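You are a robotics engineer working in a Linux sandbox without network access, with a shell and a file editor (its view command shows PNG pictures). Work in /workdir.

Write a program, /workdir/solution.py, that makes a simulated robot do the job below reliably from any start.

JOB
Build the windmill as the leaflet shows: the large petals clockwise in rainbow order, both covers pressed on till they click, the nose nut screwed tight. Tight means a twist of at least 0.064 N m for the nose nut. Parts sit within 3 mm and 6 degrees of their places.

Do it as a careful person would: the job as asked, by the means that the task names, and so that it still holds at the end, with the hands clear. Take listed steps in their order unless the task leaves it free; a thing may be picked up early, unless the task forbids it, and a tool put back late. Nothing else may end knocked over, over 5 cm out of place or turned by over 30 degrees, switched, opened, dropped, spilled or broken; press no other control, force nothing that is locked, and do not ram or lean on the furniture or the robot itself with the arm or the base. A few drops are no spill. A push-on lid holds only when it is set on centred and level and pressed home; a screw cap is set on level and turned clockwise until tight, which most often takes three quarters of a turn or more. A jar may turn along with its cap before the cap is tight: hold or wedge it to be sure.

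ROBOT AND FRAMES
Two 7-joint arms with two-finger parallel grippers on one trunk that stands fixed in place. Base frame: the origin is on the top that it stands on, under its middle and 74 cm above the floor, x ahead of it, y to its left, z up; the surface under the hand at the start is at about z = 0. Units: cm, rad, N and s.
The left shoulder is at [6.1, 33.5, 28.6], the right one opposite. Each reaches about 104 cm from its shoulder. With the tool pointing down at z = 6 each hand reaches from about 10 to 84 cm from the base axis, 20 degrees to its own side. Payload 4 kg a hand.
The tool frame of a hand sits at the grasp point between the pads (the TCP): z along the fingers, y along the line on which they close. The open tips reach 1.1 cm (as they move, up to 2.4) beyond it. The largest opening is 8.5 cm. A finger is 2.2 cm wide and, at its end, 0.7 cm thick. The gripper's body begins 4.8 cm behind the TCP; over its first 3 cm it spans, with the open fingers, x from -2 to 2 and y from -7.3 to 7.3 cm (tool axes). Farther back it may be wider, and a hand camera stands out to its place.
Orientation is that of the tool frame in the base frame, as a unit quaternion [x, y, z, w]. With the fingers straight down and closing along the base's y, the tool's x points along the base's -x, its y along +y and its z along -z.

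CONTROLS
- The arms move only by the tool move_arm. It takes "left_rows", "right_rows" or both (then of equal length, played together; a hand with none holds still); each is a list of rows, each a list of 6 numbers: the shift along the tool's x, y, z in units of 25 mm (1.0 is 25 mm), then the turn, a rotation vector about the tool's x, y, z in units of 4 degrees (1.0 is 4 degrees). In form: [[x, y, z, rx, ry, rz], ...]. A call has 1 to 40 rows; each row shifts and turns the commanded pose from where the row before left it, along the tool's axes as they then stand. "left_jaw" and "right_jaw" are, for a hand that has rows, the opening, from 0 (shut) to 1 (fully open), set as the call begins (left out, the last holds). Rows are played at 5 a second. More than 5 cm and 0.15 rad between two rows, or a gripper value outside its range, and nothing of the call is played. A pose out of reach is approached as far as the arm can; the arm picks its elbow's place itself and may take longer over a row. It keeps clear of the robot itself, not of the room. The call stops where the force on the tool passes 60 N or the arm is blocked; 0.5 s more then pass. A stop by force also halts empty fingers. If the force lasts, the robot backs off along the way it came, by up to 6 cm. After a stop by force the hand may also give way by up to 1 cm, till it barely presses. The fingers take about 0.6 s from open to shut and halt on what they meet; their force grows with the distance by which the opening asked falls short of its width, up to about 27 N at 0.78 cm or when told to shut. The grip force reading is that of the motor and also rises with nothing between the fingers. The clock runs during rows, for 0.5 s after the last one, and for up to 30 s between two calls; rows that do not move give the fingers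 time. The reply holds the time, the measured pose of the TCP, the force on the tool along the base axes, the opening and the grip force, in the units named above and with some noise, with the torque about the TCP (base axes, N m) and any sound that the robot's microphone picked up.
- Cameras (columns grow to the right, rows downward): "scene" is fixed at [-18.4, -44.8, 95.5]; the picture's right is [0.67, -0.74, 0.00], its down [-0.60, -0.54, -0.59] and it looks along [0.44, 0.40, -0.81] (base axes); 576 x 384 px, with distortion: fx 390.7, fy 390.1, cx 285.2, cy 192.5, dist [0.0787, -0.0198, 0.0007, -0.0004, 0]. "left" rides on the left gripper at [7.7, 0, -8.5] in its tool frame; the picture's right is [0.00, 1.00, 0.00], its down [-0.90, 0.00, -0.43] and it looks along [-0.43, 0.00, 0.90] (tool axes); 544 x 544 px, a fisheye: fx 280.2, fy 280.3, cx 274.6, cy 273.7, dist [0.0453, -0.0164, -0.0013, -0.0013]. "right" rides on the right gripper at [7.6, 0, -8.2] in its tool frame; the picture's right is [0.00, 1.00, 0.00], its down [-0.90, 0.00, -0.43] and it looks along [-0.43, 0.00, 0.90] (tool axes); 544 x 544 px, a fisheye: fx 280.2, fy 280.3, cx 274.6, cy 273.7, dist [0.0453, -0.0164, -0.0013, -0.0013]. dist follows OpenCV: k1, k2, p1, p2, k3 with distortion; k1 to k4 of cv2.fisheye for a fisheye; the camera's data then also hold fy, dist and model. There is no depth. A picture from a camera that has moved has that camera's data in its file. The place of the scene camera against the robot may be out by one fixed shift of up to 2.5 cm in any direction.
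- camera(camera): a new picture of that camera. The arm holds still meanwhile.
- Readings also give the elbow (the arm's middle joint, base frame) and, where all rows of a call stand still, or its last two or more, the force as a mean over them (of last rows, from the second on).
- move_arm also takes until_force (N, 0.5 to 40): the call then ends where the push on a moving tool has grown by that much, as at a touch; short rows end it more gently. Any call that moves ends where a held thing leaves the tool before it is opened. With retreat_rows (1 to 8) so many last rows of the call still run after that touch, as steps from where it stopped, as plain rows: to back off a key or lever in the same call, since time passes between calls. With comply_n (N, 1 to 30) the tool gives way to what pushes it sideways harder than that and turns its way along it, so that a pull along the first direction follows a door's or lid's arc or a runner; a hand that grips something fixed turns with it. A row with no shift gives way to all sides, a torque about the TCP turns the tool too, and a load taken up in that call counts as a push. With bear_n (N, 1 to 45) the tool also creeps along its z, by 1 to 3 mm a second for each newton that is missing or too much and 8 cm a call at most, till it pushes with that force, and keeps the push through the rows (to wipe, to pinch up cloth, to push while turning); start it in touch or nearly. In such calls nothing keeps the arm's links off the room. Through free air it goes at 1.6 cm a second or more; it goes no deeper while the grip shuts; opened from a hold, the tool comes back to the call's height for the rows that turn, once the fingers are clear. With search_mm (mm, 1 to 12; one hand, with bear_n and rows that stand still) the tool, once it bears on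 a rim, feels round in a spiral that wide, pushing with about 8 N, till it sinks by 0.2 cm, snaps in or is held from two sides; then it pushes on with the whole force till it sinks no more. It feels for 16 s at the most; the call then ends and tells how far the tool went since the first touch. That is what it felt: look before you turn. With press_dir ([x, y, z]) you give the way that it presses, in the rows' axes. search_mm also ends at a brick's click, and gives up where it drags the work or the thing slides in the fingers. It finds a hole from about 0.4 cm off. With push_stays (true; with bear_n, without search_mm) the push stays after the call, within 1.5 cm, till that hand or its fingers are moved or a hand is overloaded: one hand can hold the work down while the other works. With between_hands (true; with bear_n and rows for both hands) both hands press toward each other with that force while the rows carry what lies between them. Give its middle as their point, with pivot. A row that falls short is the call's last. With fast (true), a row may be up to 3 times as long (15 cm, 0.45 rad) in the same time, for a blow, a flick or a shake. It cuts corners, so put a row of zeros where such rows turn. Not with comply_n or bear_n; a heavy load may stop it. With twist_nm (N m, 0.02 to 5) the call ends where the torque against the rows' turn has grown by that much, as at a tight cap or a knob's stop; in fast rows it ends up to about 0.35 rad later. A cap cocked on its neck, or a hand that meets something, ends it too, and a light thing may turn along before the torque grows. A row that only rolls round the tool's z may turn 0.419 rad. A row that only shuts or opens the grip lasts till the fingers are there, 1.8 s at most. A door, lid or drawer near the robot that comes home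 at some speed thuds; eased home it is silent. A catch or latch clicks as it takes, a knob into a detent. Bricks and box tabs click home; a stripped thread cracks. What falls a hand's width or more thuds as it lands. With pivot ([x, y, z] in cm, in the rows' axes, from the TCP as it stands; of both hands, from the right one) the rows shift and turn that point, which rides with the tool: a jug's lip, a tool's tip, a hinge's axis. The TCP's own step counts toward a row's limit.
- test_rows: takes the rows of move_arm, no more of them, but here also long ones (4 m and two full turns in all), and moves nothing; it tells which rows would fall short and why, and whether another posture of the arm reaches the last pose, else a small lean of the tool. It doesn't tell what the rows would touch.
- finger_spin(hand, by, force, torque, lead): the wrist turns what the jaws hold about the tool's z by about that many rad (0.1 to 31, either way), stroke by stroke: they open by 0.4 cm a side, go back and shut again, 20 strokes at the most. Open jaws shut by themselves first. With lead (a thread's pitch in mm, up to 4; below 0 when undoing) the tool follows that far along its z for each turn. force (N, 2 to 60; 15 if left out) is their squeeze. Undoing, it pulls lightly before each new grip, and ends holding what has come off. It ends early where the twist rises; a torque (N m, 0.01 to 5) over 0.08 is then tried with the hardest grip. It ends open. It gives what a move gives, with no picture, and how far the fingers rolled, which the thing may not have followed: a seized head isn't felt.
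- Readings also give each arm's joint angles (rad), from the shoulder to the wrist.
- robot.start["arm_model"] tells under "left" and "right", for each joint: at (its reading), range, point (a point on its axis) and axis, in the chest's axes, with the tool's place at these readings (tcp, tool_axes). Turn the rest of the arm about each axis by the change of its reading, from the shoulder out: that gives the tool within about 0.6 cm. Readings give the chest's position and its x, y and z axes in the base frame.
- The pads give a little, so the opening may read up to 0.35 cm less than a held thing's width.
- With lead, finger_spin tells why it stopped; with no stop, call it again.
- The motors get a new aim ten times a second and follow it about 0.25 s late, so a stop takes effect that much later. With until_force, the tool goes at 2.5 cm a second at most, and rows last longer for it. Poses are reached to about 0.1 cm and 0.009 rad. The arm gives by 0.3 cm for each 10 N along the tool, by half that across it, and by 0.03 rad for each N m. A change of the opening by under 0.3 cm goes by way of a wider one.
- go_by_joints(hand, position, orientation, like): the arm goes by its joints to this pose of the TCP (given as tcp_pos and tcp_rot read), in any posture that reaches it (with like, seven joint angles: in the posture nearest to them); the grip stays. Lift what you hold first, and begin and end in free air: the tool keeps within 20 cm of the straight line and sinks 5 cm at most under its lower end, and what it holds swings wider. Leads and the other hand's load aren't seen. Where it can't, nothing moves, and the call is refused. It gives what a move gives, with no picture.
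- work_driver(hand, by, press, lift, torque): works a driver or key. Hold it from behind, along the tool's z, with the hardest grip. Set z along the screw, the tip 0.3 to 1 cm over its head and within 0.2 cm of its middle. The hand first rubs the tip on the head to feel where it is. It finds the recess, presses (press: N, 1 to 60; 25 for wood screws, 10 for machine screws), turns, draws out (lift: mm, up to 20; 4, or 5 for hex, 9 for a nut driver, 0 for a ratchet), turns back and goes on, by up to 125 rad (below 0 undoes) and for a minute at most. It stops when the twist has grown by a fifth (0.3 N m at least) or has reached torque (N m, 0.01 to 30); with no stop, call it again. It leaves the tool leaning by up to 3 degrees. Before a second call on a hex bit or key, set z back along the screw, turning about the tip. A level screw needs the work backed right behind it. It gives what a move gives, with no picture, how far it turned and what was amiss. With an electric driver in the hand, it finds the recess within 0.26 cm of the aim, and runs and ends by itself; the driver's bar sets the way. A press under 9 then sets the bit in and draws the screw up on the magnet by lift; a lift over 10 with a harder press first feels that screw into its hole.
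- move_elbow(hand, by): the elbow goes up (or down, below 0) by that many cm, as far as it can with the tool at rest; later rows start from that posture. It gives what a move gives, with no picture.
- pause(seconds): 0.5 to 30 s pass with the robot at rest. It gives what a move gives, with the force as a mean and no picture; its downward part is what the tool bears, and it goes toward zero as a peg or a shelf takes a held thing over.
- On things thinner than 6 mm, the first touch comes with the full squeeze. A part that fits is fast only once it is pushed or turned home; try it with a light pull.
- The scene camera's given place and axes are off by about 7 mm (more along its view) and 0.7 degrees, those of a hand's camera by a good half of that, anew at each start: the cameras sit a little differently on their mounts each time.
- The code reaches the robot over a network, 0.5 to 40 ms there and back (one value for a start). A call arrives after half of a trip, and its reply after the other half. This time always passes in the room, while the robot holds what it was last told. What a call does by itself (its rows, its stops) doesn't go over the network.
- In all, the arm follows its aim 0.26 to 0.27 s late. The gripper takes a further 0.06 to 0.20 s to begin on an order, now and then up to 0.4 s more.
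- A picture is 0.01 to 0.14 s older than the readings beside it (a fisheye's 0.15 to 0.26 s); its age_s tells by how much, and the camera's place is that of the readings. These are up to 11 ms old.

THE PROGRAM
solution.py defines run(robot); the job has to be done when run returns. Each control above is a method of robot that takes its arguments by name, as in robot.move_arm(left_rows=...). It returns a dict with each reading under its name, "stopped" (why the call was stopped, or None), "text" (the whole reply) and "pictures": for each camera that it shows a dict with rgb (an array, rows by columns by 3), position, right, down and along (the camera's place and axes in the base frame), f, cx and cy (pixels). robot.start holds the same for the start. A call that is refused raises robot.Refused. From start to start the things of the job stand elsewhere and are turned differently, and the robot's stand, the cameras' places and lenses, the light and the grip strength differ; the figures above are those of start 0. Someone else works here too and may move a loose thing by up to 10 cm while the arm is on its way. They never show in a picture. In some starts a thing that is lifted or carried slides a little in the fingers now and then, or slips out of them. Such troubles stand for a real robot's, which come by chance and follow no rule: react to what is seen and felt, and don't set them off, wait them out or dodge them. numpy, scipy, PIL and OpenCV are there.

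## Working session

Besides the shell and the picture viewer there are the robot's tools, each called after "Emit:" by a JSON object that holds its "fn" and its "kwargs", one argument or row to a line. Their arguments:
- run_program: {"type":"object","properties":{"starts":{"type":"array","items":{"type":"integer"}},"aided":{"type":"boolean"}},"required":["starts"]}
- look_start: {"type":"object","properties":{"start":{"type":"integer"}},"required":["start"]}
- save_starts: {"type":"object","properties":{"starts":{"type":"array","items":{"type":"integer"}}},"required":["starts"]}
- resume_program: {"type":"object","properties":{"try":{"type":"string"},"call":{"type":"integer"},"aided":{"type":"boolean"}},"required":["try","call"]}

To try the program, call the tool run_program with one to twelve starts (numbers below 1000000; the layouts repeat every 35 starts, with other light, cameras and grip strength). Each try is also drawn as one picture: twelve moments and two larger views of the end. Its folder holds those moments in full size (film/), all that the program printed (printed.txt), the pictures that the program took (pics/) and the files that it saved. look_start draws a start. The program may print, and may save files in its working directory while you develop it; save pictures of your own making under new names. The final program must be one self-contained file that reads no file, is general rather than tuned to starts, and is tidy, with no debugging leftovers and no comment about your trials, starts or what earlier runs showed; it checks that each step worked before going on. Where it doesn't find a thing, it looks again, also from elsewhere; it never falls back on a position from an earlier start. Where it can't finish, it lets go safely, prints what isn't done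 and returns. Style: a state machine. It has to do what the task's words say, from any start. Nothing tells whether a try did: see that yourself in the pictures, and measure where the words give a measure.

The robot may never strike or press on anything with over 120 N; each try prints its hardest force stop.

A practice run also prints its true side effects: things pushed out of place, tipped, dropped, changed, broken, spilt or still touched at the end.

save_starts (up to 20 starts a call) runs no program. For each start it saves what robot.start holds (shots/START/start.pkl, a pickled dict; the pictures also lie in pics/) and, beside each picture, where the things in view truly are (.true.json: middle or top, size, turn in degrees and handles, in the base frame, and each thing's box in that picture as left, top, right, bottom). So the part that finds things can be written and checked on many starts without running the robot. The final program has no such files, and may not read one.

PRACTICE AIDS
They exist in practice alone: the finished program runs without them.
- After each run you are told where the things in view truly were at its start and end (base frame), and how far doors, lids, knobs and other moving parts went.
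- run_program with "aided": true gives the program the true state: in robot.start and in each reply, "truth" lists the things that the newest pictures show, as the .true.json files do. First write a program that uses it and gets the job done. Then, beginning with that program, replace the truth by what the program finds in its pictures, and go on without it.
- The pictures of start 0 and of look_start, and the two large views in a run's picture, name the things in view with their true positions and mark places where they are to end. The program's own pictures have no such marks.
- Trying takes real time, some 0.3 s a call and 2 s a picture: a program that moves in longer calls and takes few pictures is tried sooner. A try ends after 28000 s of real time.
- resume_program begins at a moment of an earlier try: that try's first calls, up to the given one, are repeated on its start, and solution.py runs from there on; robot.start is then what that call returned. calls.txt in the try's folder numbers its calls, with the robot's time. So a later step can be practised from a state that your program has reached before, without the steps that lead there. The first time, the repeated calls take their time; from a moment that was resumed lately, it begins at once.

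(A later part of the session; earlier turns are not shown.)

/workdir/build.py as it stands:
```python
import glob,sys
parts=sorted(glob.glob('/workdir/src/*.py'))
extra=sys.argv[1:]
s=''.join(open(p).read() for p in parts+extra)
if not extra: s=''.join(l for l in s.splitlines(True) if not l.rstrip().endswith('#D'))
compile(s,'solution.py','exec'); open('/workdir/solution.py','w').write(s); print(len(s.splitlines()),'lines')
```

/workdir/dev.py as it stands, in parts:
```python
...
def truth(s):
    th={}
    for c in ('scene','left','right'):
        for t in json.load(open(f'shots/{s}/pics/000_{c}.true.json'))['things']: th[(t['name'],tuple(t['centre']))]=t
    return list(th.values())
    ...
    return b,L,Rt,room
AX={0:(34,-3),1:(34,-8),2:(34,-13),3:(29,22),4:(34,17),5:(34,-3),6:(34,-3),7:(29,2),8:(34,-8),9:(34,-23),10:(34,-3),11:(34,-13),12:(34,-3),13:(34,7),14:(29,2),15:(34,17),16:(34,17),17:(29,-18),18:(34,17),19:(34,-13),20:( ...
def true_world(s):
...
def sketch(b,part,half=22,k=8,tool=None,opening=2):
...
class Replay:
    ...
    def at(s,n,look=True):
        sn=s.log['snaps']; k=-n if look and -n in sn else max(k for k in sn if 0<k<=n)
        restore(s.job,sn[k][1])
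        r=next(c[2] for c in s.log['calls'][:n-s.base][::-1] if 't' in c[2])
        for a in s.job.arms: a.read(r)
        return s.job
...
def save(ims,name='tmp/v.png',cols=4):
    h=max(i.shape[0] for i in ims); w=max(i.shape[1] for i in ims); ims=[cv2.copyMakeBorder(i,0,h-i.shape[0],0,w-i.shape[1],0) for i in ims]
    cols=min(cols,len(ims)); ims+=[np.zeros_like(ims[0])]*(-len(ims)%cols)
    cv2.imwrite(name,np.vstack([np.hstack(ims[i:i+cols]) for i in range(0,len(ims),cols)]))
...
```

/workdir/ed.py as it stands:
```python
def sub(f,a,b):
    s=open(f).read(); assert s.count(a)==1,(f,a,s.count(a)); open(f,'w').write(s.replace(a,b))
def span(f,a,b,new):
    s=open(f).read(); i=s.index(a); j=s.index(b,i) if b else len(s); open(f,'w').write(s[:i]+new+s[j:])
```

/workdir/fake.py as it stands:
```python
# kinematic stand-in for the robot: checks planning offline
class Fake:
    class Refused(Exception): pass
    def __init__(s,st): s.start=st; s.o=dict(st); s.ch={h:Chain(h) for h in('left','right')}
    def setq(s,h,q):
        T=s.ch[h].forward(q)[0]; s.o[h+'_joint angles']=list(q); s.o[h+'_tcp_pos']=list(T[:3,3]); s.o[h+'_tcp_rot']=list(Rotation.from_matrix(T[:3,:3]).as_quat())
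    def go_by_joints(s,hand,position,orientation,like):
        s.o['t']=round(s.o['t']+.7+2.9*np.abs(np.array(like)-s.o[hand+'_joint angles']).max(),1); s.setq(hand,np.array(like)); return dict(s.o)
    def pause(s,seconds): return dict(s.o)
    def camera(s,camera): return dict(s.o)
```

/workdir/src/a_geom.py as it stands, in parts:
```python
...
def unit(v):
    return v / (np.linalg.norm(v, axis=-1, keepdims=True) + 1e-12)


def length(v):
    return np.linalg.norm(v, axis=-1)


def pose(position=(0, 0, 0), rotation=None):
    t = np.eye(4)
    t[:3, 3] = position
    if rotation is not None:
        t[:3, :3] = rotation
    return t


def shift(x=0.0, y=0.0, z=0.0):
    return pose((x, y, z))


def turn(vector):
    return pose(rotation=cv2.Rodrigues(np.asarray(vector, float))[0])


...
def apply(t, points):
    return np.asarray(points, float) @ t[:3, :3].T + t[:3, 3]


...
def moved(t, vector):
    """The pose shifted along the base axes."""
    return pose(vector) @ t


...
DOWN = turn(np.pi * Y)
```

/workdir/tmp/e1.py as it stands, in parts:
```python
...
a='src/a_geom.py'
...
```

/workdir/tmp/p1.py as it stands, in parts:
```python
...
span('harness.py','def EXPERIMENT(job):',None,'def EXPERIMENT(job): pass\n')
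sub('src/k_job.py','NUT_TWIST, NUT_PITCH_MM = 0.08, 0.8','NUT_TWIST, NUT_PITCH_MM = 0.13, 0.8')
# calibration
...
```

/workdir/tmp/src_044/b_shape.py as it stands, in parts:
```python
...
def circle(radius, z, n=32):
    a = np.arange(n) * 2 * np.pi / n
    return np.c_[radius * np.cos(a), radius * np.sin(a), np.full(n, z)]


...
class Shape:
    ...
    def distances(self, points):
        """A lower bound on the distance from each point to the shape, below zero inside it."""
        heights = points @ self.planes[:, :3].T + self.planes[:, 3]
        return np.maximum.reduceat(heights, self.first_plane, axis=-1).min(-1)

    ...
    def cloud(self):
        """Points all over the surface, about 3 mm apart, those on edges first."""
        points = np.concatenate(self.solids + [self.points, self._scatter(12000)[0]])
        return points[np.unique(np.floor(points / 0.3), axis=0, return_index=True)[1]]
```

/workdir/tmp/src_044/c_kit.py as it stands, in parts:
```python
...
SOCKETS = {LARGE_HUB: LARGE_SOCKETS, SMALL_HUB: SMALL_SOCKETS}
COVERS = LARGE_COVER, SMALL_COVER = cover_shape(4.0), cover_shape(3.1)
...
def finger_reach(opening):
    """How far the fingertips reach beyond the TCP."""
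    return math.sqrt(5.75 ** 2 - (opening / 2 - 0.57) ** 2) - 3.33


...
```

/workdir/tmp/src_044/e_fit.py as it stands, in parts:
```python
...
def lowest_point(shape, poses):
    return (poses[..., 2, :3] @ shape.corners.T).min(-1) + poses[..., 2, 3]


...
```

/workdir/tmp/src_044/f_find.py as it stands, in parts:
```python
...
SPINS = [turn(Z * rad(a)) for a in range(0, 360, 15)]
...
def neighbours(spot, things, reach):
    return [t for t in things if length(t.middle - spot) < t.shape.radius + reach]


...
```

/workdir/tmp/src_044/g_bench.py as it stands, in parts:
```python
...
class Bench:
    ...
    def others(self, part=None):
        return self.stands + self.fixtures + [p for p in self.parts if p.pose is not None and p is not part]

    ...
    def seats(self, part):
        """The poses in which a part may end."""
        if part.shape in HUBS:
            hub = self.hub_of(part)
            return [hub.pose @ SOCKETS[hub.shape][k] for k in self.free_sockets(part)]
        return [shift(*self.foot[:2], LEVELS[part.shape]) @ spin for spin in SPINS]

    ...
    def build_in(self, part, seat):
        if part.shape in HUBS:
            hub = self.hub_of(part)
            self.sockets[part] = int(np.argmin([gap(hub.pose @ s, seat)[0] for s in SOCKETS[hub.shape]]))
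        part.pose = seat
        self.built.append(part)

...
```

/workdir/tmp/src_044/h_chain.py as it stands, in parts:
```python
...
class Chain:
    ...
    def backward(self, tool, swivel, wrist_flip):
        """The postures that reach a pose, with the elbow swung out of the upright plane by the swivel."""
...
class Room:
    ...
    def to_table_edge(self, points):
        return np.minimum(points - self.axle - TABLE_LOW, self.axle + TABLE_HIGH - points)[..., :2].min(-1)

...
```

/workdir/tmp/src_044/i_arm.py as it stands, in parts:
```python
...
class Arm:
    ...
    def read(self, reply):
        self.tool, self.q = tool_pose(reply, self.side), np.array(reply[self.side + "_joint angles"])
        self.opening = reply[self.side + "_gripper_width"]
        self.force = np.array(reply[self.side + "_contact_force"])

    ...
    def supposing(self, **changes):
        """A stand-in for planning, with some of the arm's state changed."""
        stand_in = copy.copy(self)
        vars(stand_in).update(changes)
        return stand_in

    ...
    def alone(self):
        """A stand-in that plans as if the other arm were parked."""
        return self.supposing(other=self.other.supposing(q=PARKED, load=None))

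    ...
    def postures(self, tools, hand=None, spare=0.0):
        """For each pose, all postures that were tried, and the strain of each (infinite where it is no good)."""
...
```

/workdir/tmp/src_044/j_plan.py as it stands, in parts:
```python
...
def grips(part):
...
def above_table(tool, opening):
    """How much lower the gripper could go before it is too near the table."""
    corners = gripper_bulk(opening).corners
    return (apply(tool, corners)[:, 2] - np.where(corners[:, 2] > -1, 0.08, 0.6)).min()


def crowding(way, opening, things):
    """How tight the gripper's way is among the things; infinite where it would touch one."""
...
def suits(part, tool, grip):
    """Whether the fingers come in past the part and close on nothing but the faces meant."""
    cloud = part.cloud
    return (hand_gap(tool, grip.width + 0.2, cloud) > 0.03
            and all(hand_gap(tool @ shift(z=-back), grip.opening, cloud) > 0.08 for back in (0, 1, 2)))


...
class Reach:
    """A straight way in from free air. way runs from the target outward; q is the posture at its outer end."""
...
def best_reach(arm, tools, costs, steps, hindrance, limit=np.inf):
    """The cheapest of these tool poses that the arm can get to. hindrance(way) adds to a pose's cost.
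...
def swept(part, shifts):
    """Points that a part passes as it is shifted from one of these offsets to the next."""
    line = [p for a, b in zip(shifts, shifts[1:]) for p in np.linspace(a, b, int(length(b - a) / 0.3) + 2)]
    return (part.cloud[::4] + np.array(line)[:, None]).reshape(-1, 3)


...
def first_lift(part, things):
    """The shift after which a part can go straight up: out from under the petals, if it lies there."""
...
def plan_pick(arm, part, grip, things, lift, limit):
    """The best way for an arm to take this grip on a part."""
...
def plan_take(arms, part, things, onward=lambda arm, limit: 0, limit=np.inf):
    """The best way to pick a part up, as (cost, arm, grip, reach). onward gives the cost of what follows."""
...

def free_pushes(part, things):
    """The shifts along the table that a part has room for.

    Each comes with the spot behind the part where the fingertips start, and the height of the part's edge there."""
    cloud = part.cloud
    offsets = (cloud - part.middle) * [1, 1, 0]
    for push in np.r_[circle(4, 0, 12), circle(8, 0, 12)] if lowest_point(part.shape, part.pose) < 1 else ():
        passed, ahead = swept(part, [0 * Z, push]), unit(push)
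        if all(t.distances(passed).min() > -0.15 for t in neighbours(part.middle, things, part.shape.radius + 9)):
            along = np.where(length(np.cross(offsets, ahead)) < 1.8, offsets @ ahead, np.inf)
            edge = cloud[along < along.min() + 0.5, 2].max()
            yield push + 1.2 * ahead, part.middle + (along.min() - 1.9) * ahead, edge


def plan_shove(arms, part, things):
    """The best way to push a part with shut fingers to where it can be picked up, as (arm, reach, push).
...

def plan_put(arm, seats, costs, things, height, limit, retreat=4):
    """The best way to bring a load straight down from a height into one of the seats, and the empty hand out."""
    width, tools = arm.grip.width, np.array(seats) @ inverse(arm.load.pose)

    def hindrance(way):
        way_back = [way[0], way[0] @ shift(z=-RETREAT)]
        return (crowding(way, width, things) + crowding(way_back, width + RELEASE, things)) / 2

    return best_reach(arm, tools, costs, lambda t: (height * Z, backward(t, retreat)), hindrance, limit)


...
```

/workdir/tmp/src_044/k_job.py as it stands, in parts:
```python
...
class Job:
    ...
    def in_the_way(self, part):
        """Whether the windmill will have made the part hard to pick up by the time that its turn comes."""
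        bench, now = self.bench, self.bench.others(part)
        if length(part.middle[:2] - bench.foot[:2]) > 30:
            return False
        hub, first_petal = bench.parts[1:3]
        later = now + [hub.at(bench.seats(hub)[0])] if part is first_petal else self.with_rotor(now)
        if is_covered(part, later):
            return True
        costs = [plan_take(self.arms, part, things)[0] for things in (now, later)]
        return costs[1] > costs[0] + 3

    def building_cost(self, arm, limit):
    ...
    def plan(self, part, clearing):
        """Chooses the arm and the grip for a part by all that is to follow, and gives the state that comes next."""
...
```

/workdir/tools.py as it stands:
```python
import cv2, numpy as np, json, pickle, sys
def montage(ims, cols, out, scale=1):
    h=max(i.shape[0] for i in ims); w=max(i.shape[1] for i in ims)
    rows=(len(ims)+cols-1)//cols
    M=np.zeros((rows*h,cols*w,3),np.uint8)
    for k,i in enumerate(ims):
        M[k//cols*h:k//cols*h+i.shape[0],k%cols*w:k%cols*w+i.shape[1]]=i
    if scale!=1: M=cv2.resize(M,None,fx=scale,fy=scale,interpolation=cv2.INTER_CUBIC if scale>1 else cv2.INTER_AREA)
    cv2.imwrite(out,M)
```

```bash
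cd /workdir && python3 - <<'E'
from ed import sub
sub('dev.py',"24:(34,-3)}","24:(34,-3),30:(34,7),31:(34,-8),32:(34,-13),33:(29,22),34:(34,-23)}")
E
cat > tmp/t31.py <<'E'
exec(open('/workdir/dev.py').read())
b,L,R,room,odd=true_world(31)
print(odd)
for p in b.parts[:10]:
    b.build_in(p,b.seats(p)[0])
room.rotor_top=max(p.cloud[:,2].max() for p in b.built)
for p in b.parts[10:13]:
    t=time.time(); c=plan_take((L,R),p,b.others(p)); print(p.name,p.middle,c[0],c[1] and c[1].side,time.time()-t)
    if not c[1]:
        t=time.time(); print(plan_shove((L,R),p,b.others(p)),len(list(free_pushes(p,b.others(p)))),time.time()-t)
for s in range(35):
    try: th=truth(s)
    except Exception as e: print(s,e); continue
    for t in th:
        c=np.array(t['centre'])
        d=min(length(c[:2]-[6,y]) for y in(33,-33)); m=length(c[:2])
        if d<17 or m<15: print(s,t['name'],c,'%.1f %.1f'%(d,m))
    print(s,[ (t['centre'],t['yaw']) for t in th if 'stick' in t['name']]) if 25<=s<30 else None
E
python3 tmp/t31.py
```

```text
[('large petal', 34), ('small petal', 30)]
small petal 1 [ 23.6 -26.3   1.4] inf None 0.6945023536682129
(None, Reach(cost=inf, choice=-1, way=None, q=None), None) 8 4.095910549163818
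small petal 2 [ 14.3 -32.1   1.4] 1.87924962019662 left 0.14143919944763184Traceback (most recent call last):
  File "/workdir/tmp/t31.py", line 8, in <module>
    t=time.time(); c=plan_take((L,R),p,b.others(p)); print(p.name,p.middle,c[0],c[1] and c[1].side,time.time()-t)
                     ~~~~~~~~~^^^^^^^^^^^^^^^^^^^^^
  File "/workdir/src/j_plan.py", line 234, in plan_take
    best, lift = (limit, None, None, None), first_lift(part, things)
                                            ~~~~~~~~~~^^^^^^^^^^^^^^
  File "/workdir/src/j_plan.py", line 203, in first_lift
    if not is_covered(part, things):
           ~~~~~~~~~~^^^^^^^^^^^^^^
  File "/workdir/src/j_plan.py", line 196, in is_covered
    above = [t for t in things if t.shape is ROTOR or t.pose[2, 3] > max(3.5, part.middle[2] + 2)]
                                                                              ^^^^^^^^^^^
  File "/workdir/src/e_fit.py", line 16, in middle
    return apply(self.pose, self.shape.middle)
  File "/workdir/src/a_geom.py", line 69, in apply
    return np.asarray(points, float) @ t[:3, :3].T + t[:3, 3]
                                       ~^^^^^^^^
TypeError: 'NoneType' object is not subscriptable
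```

```bash
cd /workdir && cat > tmp/t31.py <<'E'
exec(open('/workdir/dev.py').read())
b,L,R,room,odd=true_world(31)
for p in b.parts[:10]:
    b.build_in(p,b.seats(p)[0])
room.rotor_top=max(p.cloud[:,2].max() for p in b.built)
p=b.parts[10]; things=b.others(p)
print(p.pose, p.cloud.min(0),p.cloud.max(0)); 
for t in b.fixtures[3:]: print(t.cloud.min(0),t.cloud.max(0),t.distances(p.cloud).min())
lift=first_lift(p,things); print(lift)
for g in sorted(grips(p),key=lambda g:(not g.fitting,g.cost)):
    t=p.pose@g.pose
    if min(above_table(t,g.opening),above_table(t,g.width))<=0: continue
    s=suits(p,t,g)
    way=[t,moved(t,backward(t,8))]
    cr={th.name:crowding(way,g.opening,[th]) for th in things}
    cr={k:round(v,1) for k,v in cr.items() if v>0}
    cr['racks']=[round(crowding(way,g.opening,[th]),1) for th in b.fixtures[3:]]
    st=[a.alone.supposing(opening=g.opening).postures([t])[1].min() for a in (L,R)]
    print(g.width,g.fitting,'%.1f'%g.cost,t[:3,2].round(2),t[:3,0].round(1),s,cr,np.round(st,1),[plan_pick(a.alone,p,g,things,lift,np.inf).cost for a in (L,R)])
save([sketch(b,p,15,16)])
E
python3 tmp/t31.py
```

```text
[[  0.      0.156  -0.988  23.728]
 [ -0.974   0.222   0.035 -23.912]
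 [  0.225   0.962   0.152   0.785]
 [  0.      0.      0.      1.   ]] [ 21.459 -29.469   0.005] [ 25.46  -22.972   3.646]
[23.42  9.62  0.  ] [43.58 12.38  2.45] 32.59150691130902
[ 23.42 -28.38   0.  ] [ 43.58 -25.62   2.45] 0.2678720439555673
[ 47.12 -32.5    0.  ] [ 49.88 -17.5    2.45] 21.660376797029873
[0.  0.  0.5]
1.56 True 3.5 [ 0.84 -0.12 -0.53] [0.5 0.2 0.8] True {'plinth': np.float64(1.5), 'racks': [0.0, np.float64(0.2), 0.0]} [1.6 inf] [inf, inf]
1.56 True 5.1 [ 0.71 -0.16 -0.69] [-0.7 -0.2 -0.7] True {'racks': [0.0, np.float64(0.8), 0.0]} [inf inf] [inf, inf]
1.56 True 5.1 [ 0.71 -0.16 -0.69] [0.7 0.2 0.7] True {'racks': [0.0, np.float64(0.8), 0.0]} [1.2 inf] [inf, inf]
0.2 False 0.5 [-0.48 -0.75 -0.46] [ 0.4 -0.7  0.7] True {'axle': inf, 'large hub': inf, 'orange petal': inf, 'yellow petal': inf, 'green petal': inf, 'large cover': inf, 'small hub': inf, 'racks': [0.0, inf, 0.0]} [inf inf] [inf, inf]
0.2 False 0.5 [-0.52 -0.67 -0.53] [-0.3  0.7 -0.6] True {'axle': inf, 'large hub': inf, 'red petal': inf, 'orange petal': inf, 'yellow petal': inf, 'green petal': inf, 'blue petal': np.float64(1.7), 'large cover': inf, 'small hub': inf, 'racks': [0.0, inf, 0.0]} [inf inf] [inf, inf]
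0.2 False 0.5 [-0.52 -0.67 -0.53] [ 0.3 -0.7  0.6] True {'axle': inf, 'large hub': np.float64(0.2), 'orange petal': np.float64(1.7), 'yellow petal': inf, 'large cover': inf, 'small hub': inf, 'racks': [0.0, inf, 0.0]} [inf inf] [inf, inf]
0.2 False 0.5 [-0.58 -0.5  -0.65] [-0.2  0.9 -0.5] True {'axle': np.float64(0.9), 'yellow petal': inf, 'large cover': inf, 'small hub': inf, 'racks': [0.0, inf, 0.0]} [inf inf] [inf, inf]
0.2 False 0.5 [-0.58 -0.5  -0.65] [ 0.2 -0.9  0.5] True {'yellow petal': inf, 'racks': [0.0, inf, 0.0]} [inf inf] [inf, inf]
0.2 False 0.5 [-0.61 -0.09 -0.79] [ 0.1  1.  -0.2] True {'yellow petal': inf, 'racks': [0.0, inf, 0.0]} [0.6 0.6] [inf, inf]
0.2 False 0.5 [-0.61 -0.09 -0.79] [-0.1 -1.   0.2] True {'racks': [0.0, inf, 0.0]} [0.6 0.6] [inf, inf]
0.2 False 0.5 [-0.52  0.35 -0.78] [0.3 0.9 0.2] True {'racks': [0.0, inf, 0.0]} [inf  0.] [inf, inf]
0.2 False 0.5 [-0.52  0.35 -0.78] [-0.3 -0.9 -0.2] True {'racks': [0.0, inf, 0.0]} [inf  0.] [inf, inf]
0.2 False 0.5 [-0.39  0.63 -0.67] [0.5 0.8 0.4] True {'racks': [0.0, inf, 0.0]} [inf 0.1] [inf, inf]
0.2 False 0.5 [-0.39  0.63 -0.67] [-0.5 -0.8 -0.4] True {'racks': [0.0, inf, 0.0]} [inf 0.1] [inf, inf]
0.2 False 0.5 [-0.28  0.78 -0.56] [0.5 0.6 0.6] True {'racks': [0.0, inf, 0.0]} [inf 0.1] [inf, inf]
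0.2 False 0.5 [-0.28  0.78 -0.56] [-0.5 -0.6 -0.6] True {'racks': [0.0, inf, 0.0]} [inf 0.1] [inf, inf]
0.2 False 0.5 [-0.18  0.87 -0.45] [0.6 0.5 0.7] True {'racks': [0.0, inf, 0.0]} [inf 0.1] [inf, inf]
1.2 False 3.3 [-0.05 -0.22 -0.97] [-1.   0.   0.1] True {'yellow petal': inf, 'racks': [0.0, inf, 0.0]} [0.7 2.1] [inf, inf]
1.2 False 3.3 [-0.05 -0.22 -0.97] [ 1.  -0.  -0.1] True {'yellow petal': inf, 'racks': [0.0, inf, 0.0]} [0.7 2.1] [inf, inf]
1.2 False 3.9 [-0.89 -0.1  -0.44] [-0.5  0.2  0.9] True {'orange petal': inf, 'racks': [0.0, inf, 0.0]} [inf inf] [inf, inf]
```

View /workdir/tmp/v.png

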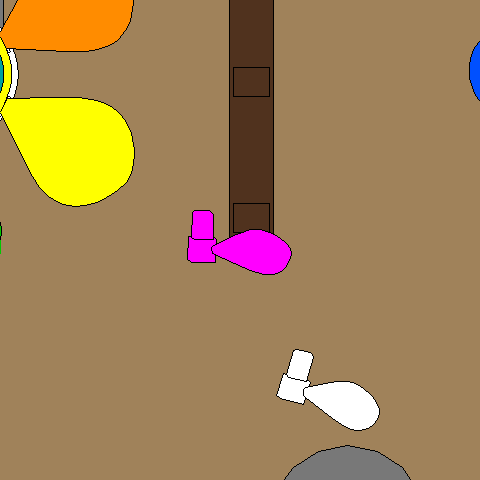

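```bash
cd /workdir && cat > tmp/t31b.py <<'E'
exec(open('/workdir/dev.py').read())
b,L,R,room,odd=true_world(31)
for p in b.parts[:10]:
    b.build_in(p,b.seats(p)[0])
room.rotor_top=max(p.cloud[:,2].max() for p in b.built)
part=p=b.parts[10]; things=b.others(p)
for push,start,edge in free_pushes(p,things):
    tips = [shift(*start[:2]) @ spin @ turn(Y * lean) @ DOWN for spin in SPINS[::2] for lean in (0, -0.35, 0.35)]
    tools = [t @ shift(z=-finger_reach(0)) for t in tips if edge > 1 or t[:3, 2] @ unit(push) < 0.05]
    tools = [moved(t, (0.08 - above_table(t, 0)) * Z) for t in tools]
    a=[crowding([t,moved(t,backward(t,8))],0,things) for t in tools]
    c=[crowding([t,moved(t,backward(t,8))],0,[p]) for t in tools]
    d=[crowding([t,moved(t,push)],0,things) for t in tools]
    print(push,start,edge,len(tools),[np.isfinite(x).sum() for x in (a,c,d)])
E
python3 tmp/t31b.py; grep -l "shove" runs/*/notes.txt; grep -h -A6 "shove" runs/*/notes.txt | cut -c1-200 | head -90; cat src/b_shape.py | sed -n 1,133p
```

```text
[0.  5.2 0. ] [ 23.6   -31.369   1.4  ] 2.924177672668346 36 [np.int64(33), np.int64(36), np.int64(0)]
[-2.6    4.503  0.   ] [ 25.749 -30.022   1.4  ] 3.4318234731826953 36 [np.int64(26), np.int64(36), np.int64(0)]
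[-4.503  2.6    0.   ] [ 26.432 -27.935   1.4  ] 3.6459636039583043 36 [np.int64(0), np.int64(30), np.int64(0)]
[-5.2  0.   0. ] [ 27.275 -26.3     1.4  ] 0.7573219256106125 26 [np.int64(0), np.int64(26), np.int64(0)]
[-4.503 -2.6    0.   ] [ 27.877 -23.831   1.4  ] 0.9272257124273645 26 [np.int64(18), np.int64(26), np.int64(0)]
[0.  9.2 0. ] [ 23.6   -31.369   1.4  ] 2.924177672668346 36 [np.int64(33), np.int64(36), np.int64(0)]
[-4.6    7.967  0.   ] [ 25.749 -30.022   1.4  ] 3.4318234731826953 36 [np.int64(26), np.int64(36), np.int64(0)]
[-7.967  4.6    0.   ] [ 26.432 -27.935   1.4  ] 3.6459636039583043 36 [np.int64(0), np.int64(30), np.int64(0)]
runs/020_start3/notes.txt
runs/021_start3/notes.txt
runs/026_start23/notes.txt
runs/026_start24/notes.txt
runs/027_start19/notes.txt
runs/027_start23/notes.txt
runs/030_start19/notes.txt
runs/032_start38/notes.txt
[249 455] shove red petal left 5.790258000796045 [5.2 0. 0. ] [10.202 48.063 2.784]
[259 488] SEARCH
[268 506] in seat? [0. 0. 0. 0. 0. 0.]
[268 506] found red petal [20.493 49.246 1.181] 0.67
[268 506] PLAN red petal  left cost 8.1 w 1.17 dir [-0.74 -0. 0.67] [20. 49. 1.]
[275 526] confirm 0.85 409 0.84 [ 0. 0.03 0.01 0. 0. -0.01]
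[281 533] shut 1.19 of 1.17
--
[220 392] shove red petal left 5.735383991767209 [5.2 0. 0. ] [10.197 48.052 2.784]
[231 422] SEARCH
[240 441] in seat? [0. 0. 0. 0. 0. 0.]
[240 441] found red petal [20.443 49.628 1.121] 0.68
[240 441] PLAN red petal  left cost 7.4 w 1.17 dir [-0.74 -0. 0.67] [20. 50. 1.]
[247 462] confirm 0.84 404 0.83 [-0.01 -0. 0.07 -0. 0. -0.01]
[253 469] shut 1.23 of 1.17
--
[389 725] shove orange petal left 1.7628247076235728 [-7.967 4.6 0. ] [34.653 3.419 2.784]
[401 783] SEARCH
[410 798] in seat? [0.04]
[410 798] found orange petal [25.794 8.618 0.755] 2.65
[410 798] PLAN orange petal  right cost 15.4 w 1.2 dir [ 0. 0.74 -0.67] [26. 9. 1.]
[419 826] confirm 0.85 531 0.85 [ 0.01 0.01 -0.02 -0.01 -0. -0.01]
[423 832] shut 1.18 of 1.2
--
[355 688] shove yellow petal left 1.6900101045158853 [-7.967 4.6 0. ] [ 33.457 -17.562 2.784]
[365 739] SEARCH
[377 769] in seat? [0.01]
[377 769] found yellow petal [ 24.368 -10.324 0.72 ] 2.64
[377 769] PLAN yellow petal  right cost 15.6 w 1.2 dir [ 0. 0.74 -0.67] [ 24. -10. 1.]
[385 795] confirm 0.86 539 0.86 [-0.01 0.01 -0.01 -0. 0. -0. ]
[389 801] shut 1.21 of 1.2
--
[1012 1940] shove nose nut right 5.169159126426374 [-7.967 -4.6 0. ] [71.565 -1.481 2.784]
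[1021 1976] SEARCH
[1031 2000] in seat? [0. 0. 0. 0. 0. 0. 0. 0.]
[1031 2000] found nose nut [ 62.415 -10.706 1.362] 1.56
[1031 2000] PLAN nose nut  right cost 20.9 w 2.6 dir [ 0.88 -0. 0.47] [ 62. -11. 1.]
[1038 2016] confirm 0.72 297 0.72 [-0.01 0.05 0.02 0. 0.02 0.03]
[1044 2023] shut 2.52 of 2.6
--
[315 592] shove yellow petal right 25.86658464716065 [-2.6 4.503 0. ] [ 45.495 -32.249 2.784]
[320 625] truth []
[325 635] SEARCH
[328 638] truth []
[331 645] truth []
[334 652] truth []
[334 652] in seat? [0.]
--
[334 652] shove yellow petal right 25.072913566752057 [-2.6 4.503 0. ] [ 45.277 -31.898 2.784]
[338 680] truth []
[343 691] SEARCH
[347 703] truth []
[350 710] truth []
[353 717] truth []
[353 717] in seat? [0.]
--
[353 717] shove yellow petal right 24.476479216158268 [-2.6 4.503 0. ] [ 45.523 -30.838 2.784]
[357 746] truth []
[362 757] SEARCH
[366 770] truth []
[369 776] truth []
[372 784] truth []
[372 784] in seat? [0.]
--
[372 784] shove yellow petal right 21.391846277844 [-4.503 -2.6 0. ] [ 46.278 -21.742 2.784]
[377 820] truth []
[382 832] SEARCH
[386 844] truth []
[389 850] truth []
[392 857] truth []
[392 857] in seat? [0.]
--
[392 857] shove yellow petal right 4.1090373514673555 [-7.967 4.6 0. ] [ 45.562 -29.486 2.784]
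[396 893] truth []
[401 906] SEARCH
[405 918] truth []
[408 924] truth []
[411 932] truth []
[411 932] in seat? [0.]
--
[451 1020] shove yellow petal right 3.3092432999352885 [-4.503 2.6 0. ] [ 43.155 -28.055 2.784]
[456 1056] truth []
[461 1067] stop
[461 1067] real 1183 cpu 369 MB 374
--
[488 931] shove green petal right 2.326285813379175 [-2.6 4.503 0. ] [27.141 14.85 2.784]
[496 976] truth []
[501 988] SEARCH
[508 1000] truth []
[511 1005] truth []


# ----------------------------------------------------------------------------------------------
# Shapes: unions of convex solids, with the edges that a camera can see on them
# ----------------------------------------------------------------------------------------------

def box(x, y, z):
    return np.array(list(itertools.product(x, y, z)), float)


def circle(radius, z, n=32):
    a = np.arange(n) * 2 * np.pi / n
    return np.c_[radius * np.cos(a), radius * np.sin(a), np.full(n, z)]


def drum(*rings, n=32):
    """A round solid through rings given as (radius, height)."""
    return np.concatenate([circle(r, z, n) for r, z in rings])


def oblong(x, y, z):
    return np.array([[x[0], y[0], z], [x[1], y[0], z], [x[1], y[1], z], [x[0], y[1], z]], float)


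def ring_normal(ring):
    return unit(np.cross(ring - ring.mean(0), np.roll(ring, -1, 0) - ring.mean(0)).sum(0))


def slabs(ring):
    """Flat, convex solids that stand for a thin blade with this outline: two for its neck, one for the rest."""
    normal, count = ring_normal(ring), len(ring)
    for a, b in ((0, 3), (3, 6), (6, count // 2)):
        piece = ring[np.r_[a:b + 1, count - 1 - b:count - a]]
        flat = piece - np.outer((piece - piece.mean(0)) @ normal, normal)
        yield np.r_[flat + 0.05 * normal, flat - 0.05 * normal]


def hull_edges(hull):
    """The edges of a convex solid as (from, to, one face's normal, the other's, outward, sharp)."""
    for i, (face, near) in enumerate(zip(hull.simplices, hull.neighbors)):
        for k in range(3):
            n1, n2 = hull.equations[i, :3], hull.equations[near[k], :3]
            if near[k] > i and n1 @ n2 < 0.9999:
                yield hull.points[face[k - 1]], hull.points[face[k - 2]], n1, n2, unit(n1 + n2), n1 @ n2 < 0.5


def ring_edges(ring, is_blade):
    """The same for the outline of a blade or of a hole."""
    normal = ring_normal(ring)
    for a, b in zip(ring, np.roll(ring, -1, 0)):
        out = unit(np.cross(b - a, normal))
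        yield (a, b, normal, -normal, out, True) if is_blade else (a, b, normal, normal, -out, True)


class Shape:
    """solids: convex point sets. rims: outlines of holes. blades: outlines of thin sheets.

    sectors: how often it repeats round its axis. rests: pitch and roll, in degrees, as it lies on a table.
    Its lookalikes are the turns that leave a blade's outline as it is."""

    def __init__(self, solids, rims=(), blades=(), spacing=0.14, sectors=None, rests=((0, 0), (0, 90), (0, 180))):
        self.rests = [turn(Y * rad(pitch)) @ turn(X * rad(roll)) for pitch, roll in rests]
        self.solids, self.blades = list(solids), list(blades)
        self.phases = np.arange(0, 2 * np.pi / sectors - 1e-6, rad(10)) if sectors else [0.0]
        self.hulls = [ConvexHull(s) for s in self.solids + [s for b in blades for s in slabs(b)]]
        planes = [np.unique(h.equations.round(5), axis=0) for h in self.hulls]
        self.planes = np.concatenate(planes)
        self.first_plane = np.cumsum([0] + [len(p) for p in planes[:-1]])
        edges = [list(hull_edges(h)) for h in self.hulls[:len(solids)]]
        edges += [list(ring_edges(r, False)) for r in rims] + [list(ring_edges(b, True)) for b in blades]
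        owner = np.repeat(np.arange(len(edges)), [len(group) for group in edges])
        a, b, n1, n2, outward, sharp = (np.array(column) for column in zip(*itertools.chain(*edges)))
        counts = np.maximum(1, np.round(length(b - a) / spacing)).astype(int)
        which = np.repeat(np.arange(len(a)), counts)
        along = np.concatenate([(np.arange(c) + 0.5) / c for c in counts])
        self.points = a[which] + (b - a)[which] * along[:, None]
        self.tangents, self.normals = unit(b - a)[which], (n1[which], n2[which])
        self.outward, self.sharp = outward[which], sharp[which]
        self.frames = [np.r_[s, self.points[owner[which] == k]] for k, s in enumerate(self.solids)]
        corners = np.concatenate(self.solids + self.blades)
        self.corners = corners[ConvexHull(corners).vertices]
        self.middle = (corners.min(0) + corners.max(0)) / 2
        self.radius = length(corners - self.middle).max()
        centres = [blade.mean(0) for blade in blades]
        self.turned_over = pose(self.middle) @ turn(X * np.pi) @ pose(-self.middle)
        self.lookalikes = [pose(c) @ turn(X * np.pi) @ pose(-c) for c in centres]

    def hits(self, eye, points, short=0.0):
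        """Whether the lines from the eye to the points, less a last bit, pass through the shape."""
        far, rays = length(points - eye), unit(points - eye)
        near = length(np.cross(rays, self.middle - eye)) < self.radius
        out = np.zeros(len(points), bool)
        if near.any():
            slope = rays[near] @ self.planes[:, :3].T
            slope[np.abs(slope) < 1e-9] = 1e-9
            at = -(self.planes[:, :3] @ eye + self.planes[:, 3] + 0.012) / slope
            enter = np.maximum.reduceat(np.where(slope < 0, at, 0), self.first_plane, axis=1)
            leave = np.minimum.reduceat(np.where(slope > 0, at, 1e9), self.first_plane, axis=1)
            out[near] = ((enter < leave) & (enter < (far[near] - short)[:, None])).any(1)
        return out

    def distances(self, points):
        """A lower bound on the distance from each point to the shape, below zero inside it."""
        heights = points @ self.planes[:, :3].T + self.planes[:, 3]
        return np.maximum.reduceat(heights, self.first_plane, axis=-1).min(-1)

    def _scatter(self, count):
        """Random points on the outer surface, each with its normal times the area that it stands for."""
        triangles = np.concatenate([h.points[h.simplices] for h in self.hulls])
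        normals = np.concatenate([h.equations[:, :3] for h in self.hulls])
        areas = length(np.cross(triangles[:, 1] - triangles[:, 0], triangles[:, 2] - triangles[:, 0])) / 2
        random = np.random.default_rng(0)
        which = random.choice(len(areas), count, p=areas / areas.sum())
        points = np.einsum("nk,nkd->nd", random.dirichlet(np.ones(3), count), triangles[which])
        outer = self.distances(points + 0.02 * normals[which]) > 0
        return points[outer], normals[which][outer] * areas.sum() / count

    @cached_property
    def skin(self):
        """Evenly spread surface points, with their normals times the areas that they stand for."""
        points, normals = self._scatter(6000)
        chosen, nearest = [0], length(points - points[0])
        while len(chosen) < 170:
            chosen.append(nearest.argmax())
            nearest = np.minimum(nearest, length(points - points[chosen[-1]]))
        areas = np.bincount(cKDTree(points[chosen]).query(points)[1], length(normals))
        return points[chosen].astype(np.float32), (unit(normals[chosen]) * areas[:, None]).astype(np.float32)

    @cached_property
    def cloud(self):
        """Points all over the surface, about 3 mm apart, those on edges first."""
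        points = np.concatenate(self.solids + [self.points, self._scatter(12000)[0]])
        return points[np.unique(np.floor(points / 0.3), axis=0, return_index=True)[1]]
```

```bash
cd /workdir && cat > tmp/e1.py <<'E'
from ed import sub,span
span('src/j_plan.py','def free_pushes(','def plan_put(','''def free_pushes(part, things, off_centre):
    """The shifts along the table that a part has room for, pushed off its middle by a share of its half width.

    Each comes with the spot behind the part where the fingertips start, and the height of the part's edge there."""
    cloud = part.cloud
    offsets = (cloud - part.middle) * [1, 1, 0]
    for push in np.r_[circle(4, 0, 12), circle(8, 0, 12)] if lowest_point(part.shape, part.pose) < 1 else ():
        passed, ahead, aside = swept(part, [0 * Z, push]), unit(push), unit(np.cross(Z, push))
        if all(t.distances(passed).min() > -0.15 for t in neighbours(part.middle, things, part.shape.radius + 9)):
            across = offsets @ aside
            line = np.interp(off_centre, (-1, 0, 1), (across.min(), 0, across.max()))
            along = np.where(np.abs(across - line) < 1.8, offsets @ ahead, np.inf)
            edge = cloud[along < along.min() + 0.5, 2].max()
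            yield push + 1.2 * ahead, part.middle + line * aside + (along.min() - 1.9) * ahead, edge


def plan_push(arm, part, things, push, start, edge, limit):
    """How an arm gets its shut fingers behind a part. Fingers that point ahead would ride up over a low edge."""
    tips = [shift(*start[:2]) @ spin @ turn(Y * lean) @ DOWN for spin in SPINS[::2] for lean in (0, -0.35, 0.35)]
    tools = [t @ shift(z=-finger_reach(0)) for t in tips if edge > 1 or t[:3, 2] @ unit(push) < 0.05]
    tools = [moved(t, (0.08 - above_table(t, 0)) * Z) for t in tools]

    def hindrance(way):
        return crowding(way, 0, things + [part]) + crowding([way[0], moved(way[0], push)], 0, things)

    return best_reach(arm.alone.supposing(opening=0), tools, [3 * (1 + t[2, 2]) for t in tools],
                      lambda t: (backward(t, 8), push), hindrance, limit)


def plan_shove(arms, part, things):
    """The best way to push a part to where it can be picked up, as (arm, reach, push).

    A push off its middle may only turn it, so that comes second."""
    best = (None, Reach(np.inf), None)
    for off_centre in (0, -0.45, 0.45, -0.85, 0.85):
        doubt = 12 * abs(off_centre)
        for (push, start, edge), arm in itertools.product(free_pushes(part, things, off_centre), arms):
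            if doubt < best[1].cost and arm.room.to_table_edge(part.middle + push) > part.shape.radius + 2:
                reach = plan_push(arm, part, things, push, start, edge, best[1].cost - doubt)
                if reach.way:
                    reach.cost += doubt + plan_take(arms, part.at(moved(part.pose, push)), things, limit=20)[0]
                    best = min(best, (arm, reach, push), key=lambda plan: plan[1].cost)
    return best


''')
sub('src/k_job.py','''        return costs[1] > costs[0] + 3
''','''        return costs[1] > costs[0] + 3 or np.isinf(costs[1])
''')
E
PYTHONPATH=. python3 tmp/e1.py
cat > tmp/t31.py <<'E'
exec(open('/workdir/dev.py').read())
for n in (1,10):
    b,L,R,room,odd=true_world(31)
    for p in b.parts[:n]:
        b.build_in(p,b.seats(p)[0])
    if n>2: room.rotor_top=max(p.cloud[:,2].max() for p in b.built)
    p=b.parts[10]
    t=time.time(); c=plan_take((L,R),p,b.others(p)); print(p.name,p.middle,c[0],c[1] and c[1].side,time.time()-t)
    t=time.time(); a,r,push=plan_shove((L,R),p,b.others(p)); print(a and a.side,r.cost,push,r.way and r.way[0],time.time()-t)
save([sketch(b,p,15,16,r.way[0],0)])
E
python3 tmp/t31.py
```

```text
small petal 1 [ 23.6 -26.3   1.4] inf None 0.951096773147583
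left 9.097721548875318 [-4.503 -2.6    0.   ] [[ -0.47    0.866   0.171  26.683]
 [  0.814   0.5    -0.297 -21.763]
 [ -0.343   0.     -0.939   2.784]
 [  0.      0.      0.      1.   ]] 11.21811580657959
small petal 1 [ 23.6 -26.3   1.4] inf None 0.37019824981689453
left 12.21313907139489 [-4.503 -2.6    0.   ] [[ -0.     -1.     -0.     26.396]
 [ -0.939  -0.      0.343 -22.087]
 [ -0.343   0.     -0.939   2.784]
 [  0.      0.      0.      1.   ]] 20.4682514667511
```

View /workdir/tmp/v.png

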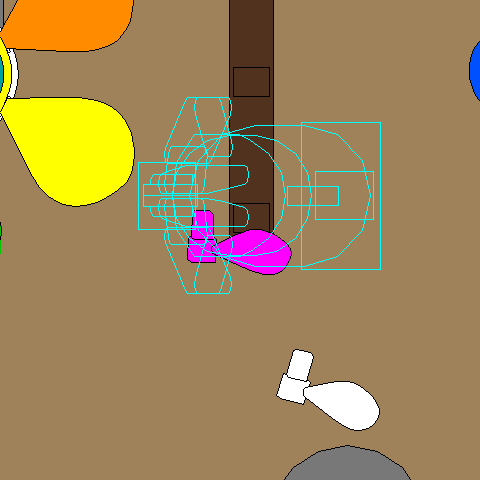

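```bash
cd /workdir && cat > tmp/mc.py <<'E'
exec(open('/workdir/dev.py').read())
seed=int(sys.argv[1]); T=float(sys.argv[2]); rng=np.random.default_rng(seed); t0=time.time(); out=[]
worlds={s:true_world(s) for s in (31,30,33,34,4,17,7)}
while time.time()-t0<T:
    s=rng.choice(list(worlds)); b,L,R,room,_=worlds[s]
    k=rng.choice([0,0,1,2,5,7,8,9,10,10,10,13,14,14])
    b.built=[]; b.sockets={}
    for p in b.parts: p.pose=None
    for p in b.parts[:k]: ss=b.seats(p); b.build_in(p,ss[rng.integers(len(ss))])
    room.rotor_top=max(p.cloud[:,2].max() for p in b.built) if k>2 else 0
    p=b.parts[k]; things=b.others(p)
    for _ in range(3000):
        r=0 if rng.random()<.65 else rng.integers(len(p.shape.rests))
        if r==1 and p.shape in (*COVERS,*SOCKETS): r=2
        P=turn(Z*rng.uniform(0,7))@p.shape.rests[r]; c=b.foot+rng.uniform([-24,-35,0],[22,30,0])
        if c[0]<8: continue
        P=moved(P,(c-apply(P,p.shape.middle))*[1,1,0]); P=moved(P,-lowest_point(p.shape,P)*Z); q=p.at(P)
        d=min(t.distances(q.cloud).min() for t in things)
        if .05<d<1.5 and (k<3 or length((q.middle-b.foot)[:2])>13): break
    p.pose=P
    t=time.time(); c=plan_take((L,R),p,things)[0]; sc=None
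    if np.isinf(c): sc=plan_shove((L,R),p,things)[1].cost
    print(s,p.name,r,(p.middle-b.foot).round(0),'%.1f'%c,sc and '%.1f'%sc,'%.0fs'%(time.time()-t),flush=True)
    out.append((s,k,[q.pose for q in b.parts],c,sc))
    pickle.dump(out,open(f'/workdir/tmp/mc{seed}.pkl','wb'))
E
export OMP_NUM_THREADS=1 OPENBLAS_NUM_THREADS=1; python3 tmp/mc.py 1 480 > tmp/mc1.txt 2>&1 & python3 tmp/mc.py 2 480 > tmp/mc2.txt 2>&1; wait; cat tmp/mc1.txt tmp/mc2.txt | wc -l; cat tmp/mc1.txt tmp/mc2.txt | grep -v None
```

```text
455
31 green petal 0 [-21. -30.   1.] inf 14.0 2s
17 small petal 1 0 [ -9. -14.   1.] inf 22.3 15s
34 purple petal 0 [-21.  -2.   1.] inf 5.0 3s
33 green petal 3 [-6. 12.  3.] inf 14.8 50s
4 large hub 2 [12. 25.  2.] inf 20.4 40s
33 small petal 1 0 [ 9. 15.  1.] inf 1.9 11s
31 nose nut 1 [19.  9.  1.] inf 9.3 29s
34 collar 0 [18. -2.  1.] inf inf 17s
4 large hub 2 [-1. 25.  2.] inf 20.5 38s
33 large hub 2 [17. 12.  2.] inf 20.5 27s
30 red petal 0 [ 1. 10.  1.] inf 1.6 8s
4 collar 0 [19.  2.  1.] inf inf 18s
30 large hub 2 [16. 29.  2.] inf 20.4 18s
7 small petal 1 0 [-15.  29.   1.] inf 8.8 5s
31 small petal 1 0 [  2. -14.   1.] inf 2.5 11s
31 nose nut 1 [13.  6.  1.] inf 17.1 36s
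17 small petal 1 0 [ 18. -11.   1.] inf 3.3 14s
30 small petal 1 4 [-20.  28.   1.] inf 10.1 2s
7 large hub 2 [-4.  6.  2.] inf 20.4 53s
17 large hub 2 [-20.  -5.   2.] inf 20.9 8s
17 nose nut 1 [ 17. -18.   1.] inf 5.6 11s
7 collar 1 [-16. -35.   1.] inf inf 2s
34 nose nut 1 [ 9. 16.  1.] inf 4.8 20s
7 large hub 2 [6. 9. 2.] inf 20.4 68s
4 nose nut 1 [-3. 15.  1.] inf 4.9 9s
4 small petal 1 0 [  9. -17.   1.] inf 14.1 12s
7 large hub 2 [-4.  5.  2.] inf 20.8 29s
7 red petal 0 [-9. -2.  1.] inf 0.9 13s
17 nose nut 1 [  7. -16.   1.] inf 10.0 18s
30 red petal 0 [-19.  30.   1.] inf 5.7 2s
7 large hub 2 [ 10. -11.   2.] inf 25.8 49s
31 large hub 2 [14. 22.  2.] inf 20.4 34s
```

```bash
cd /workdir && python3 build.py harness.py
```

```text
2822 lines
```

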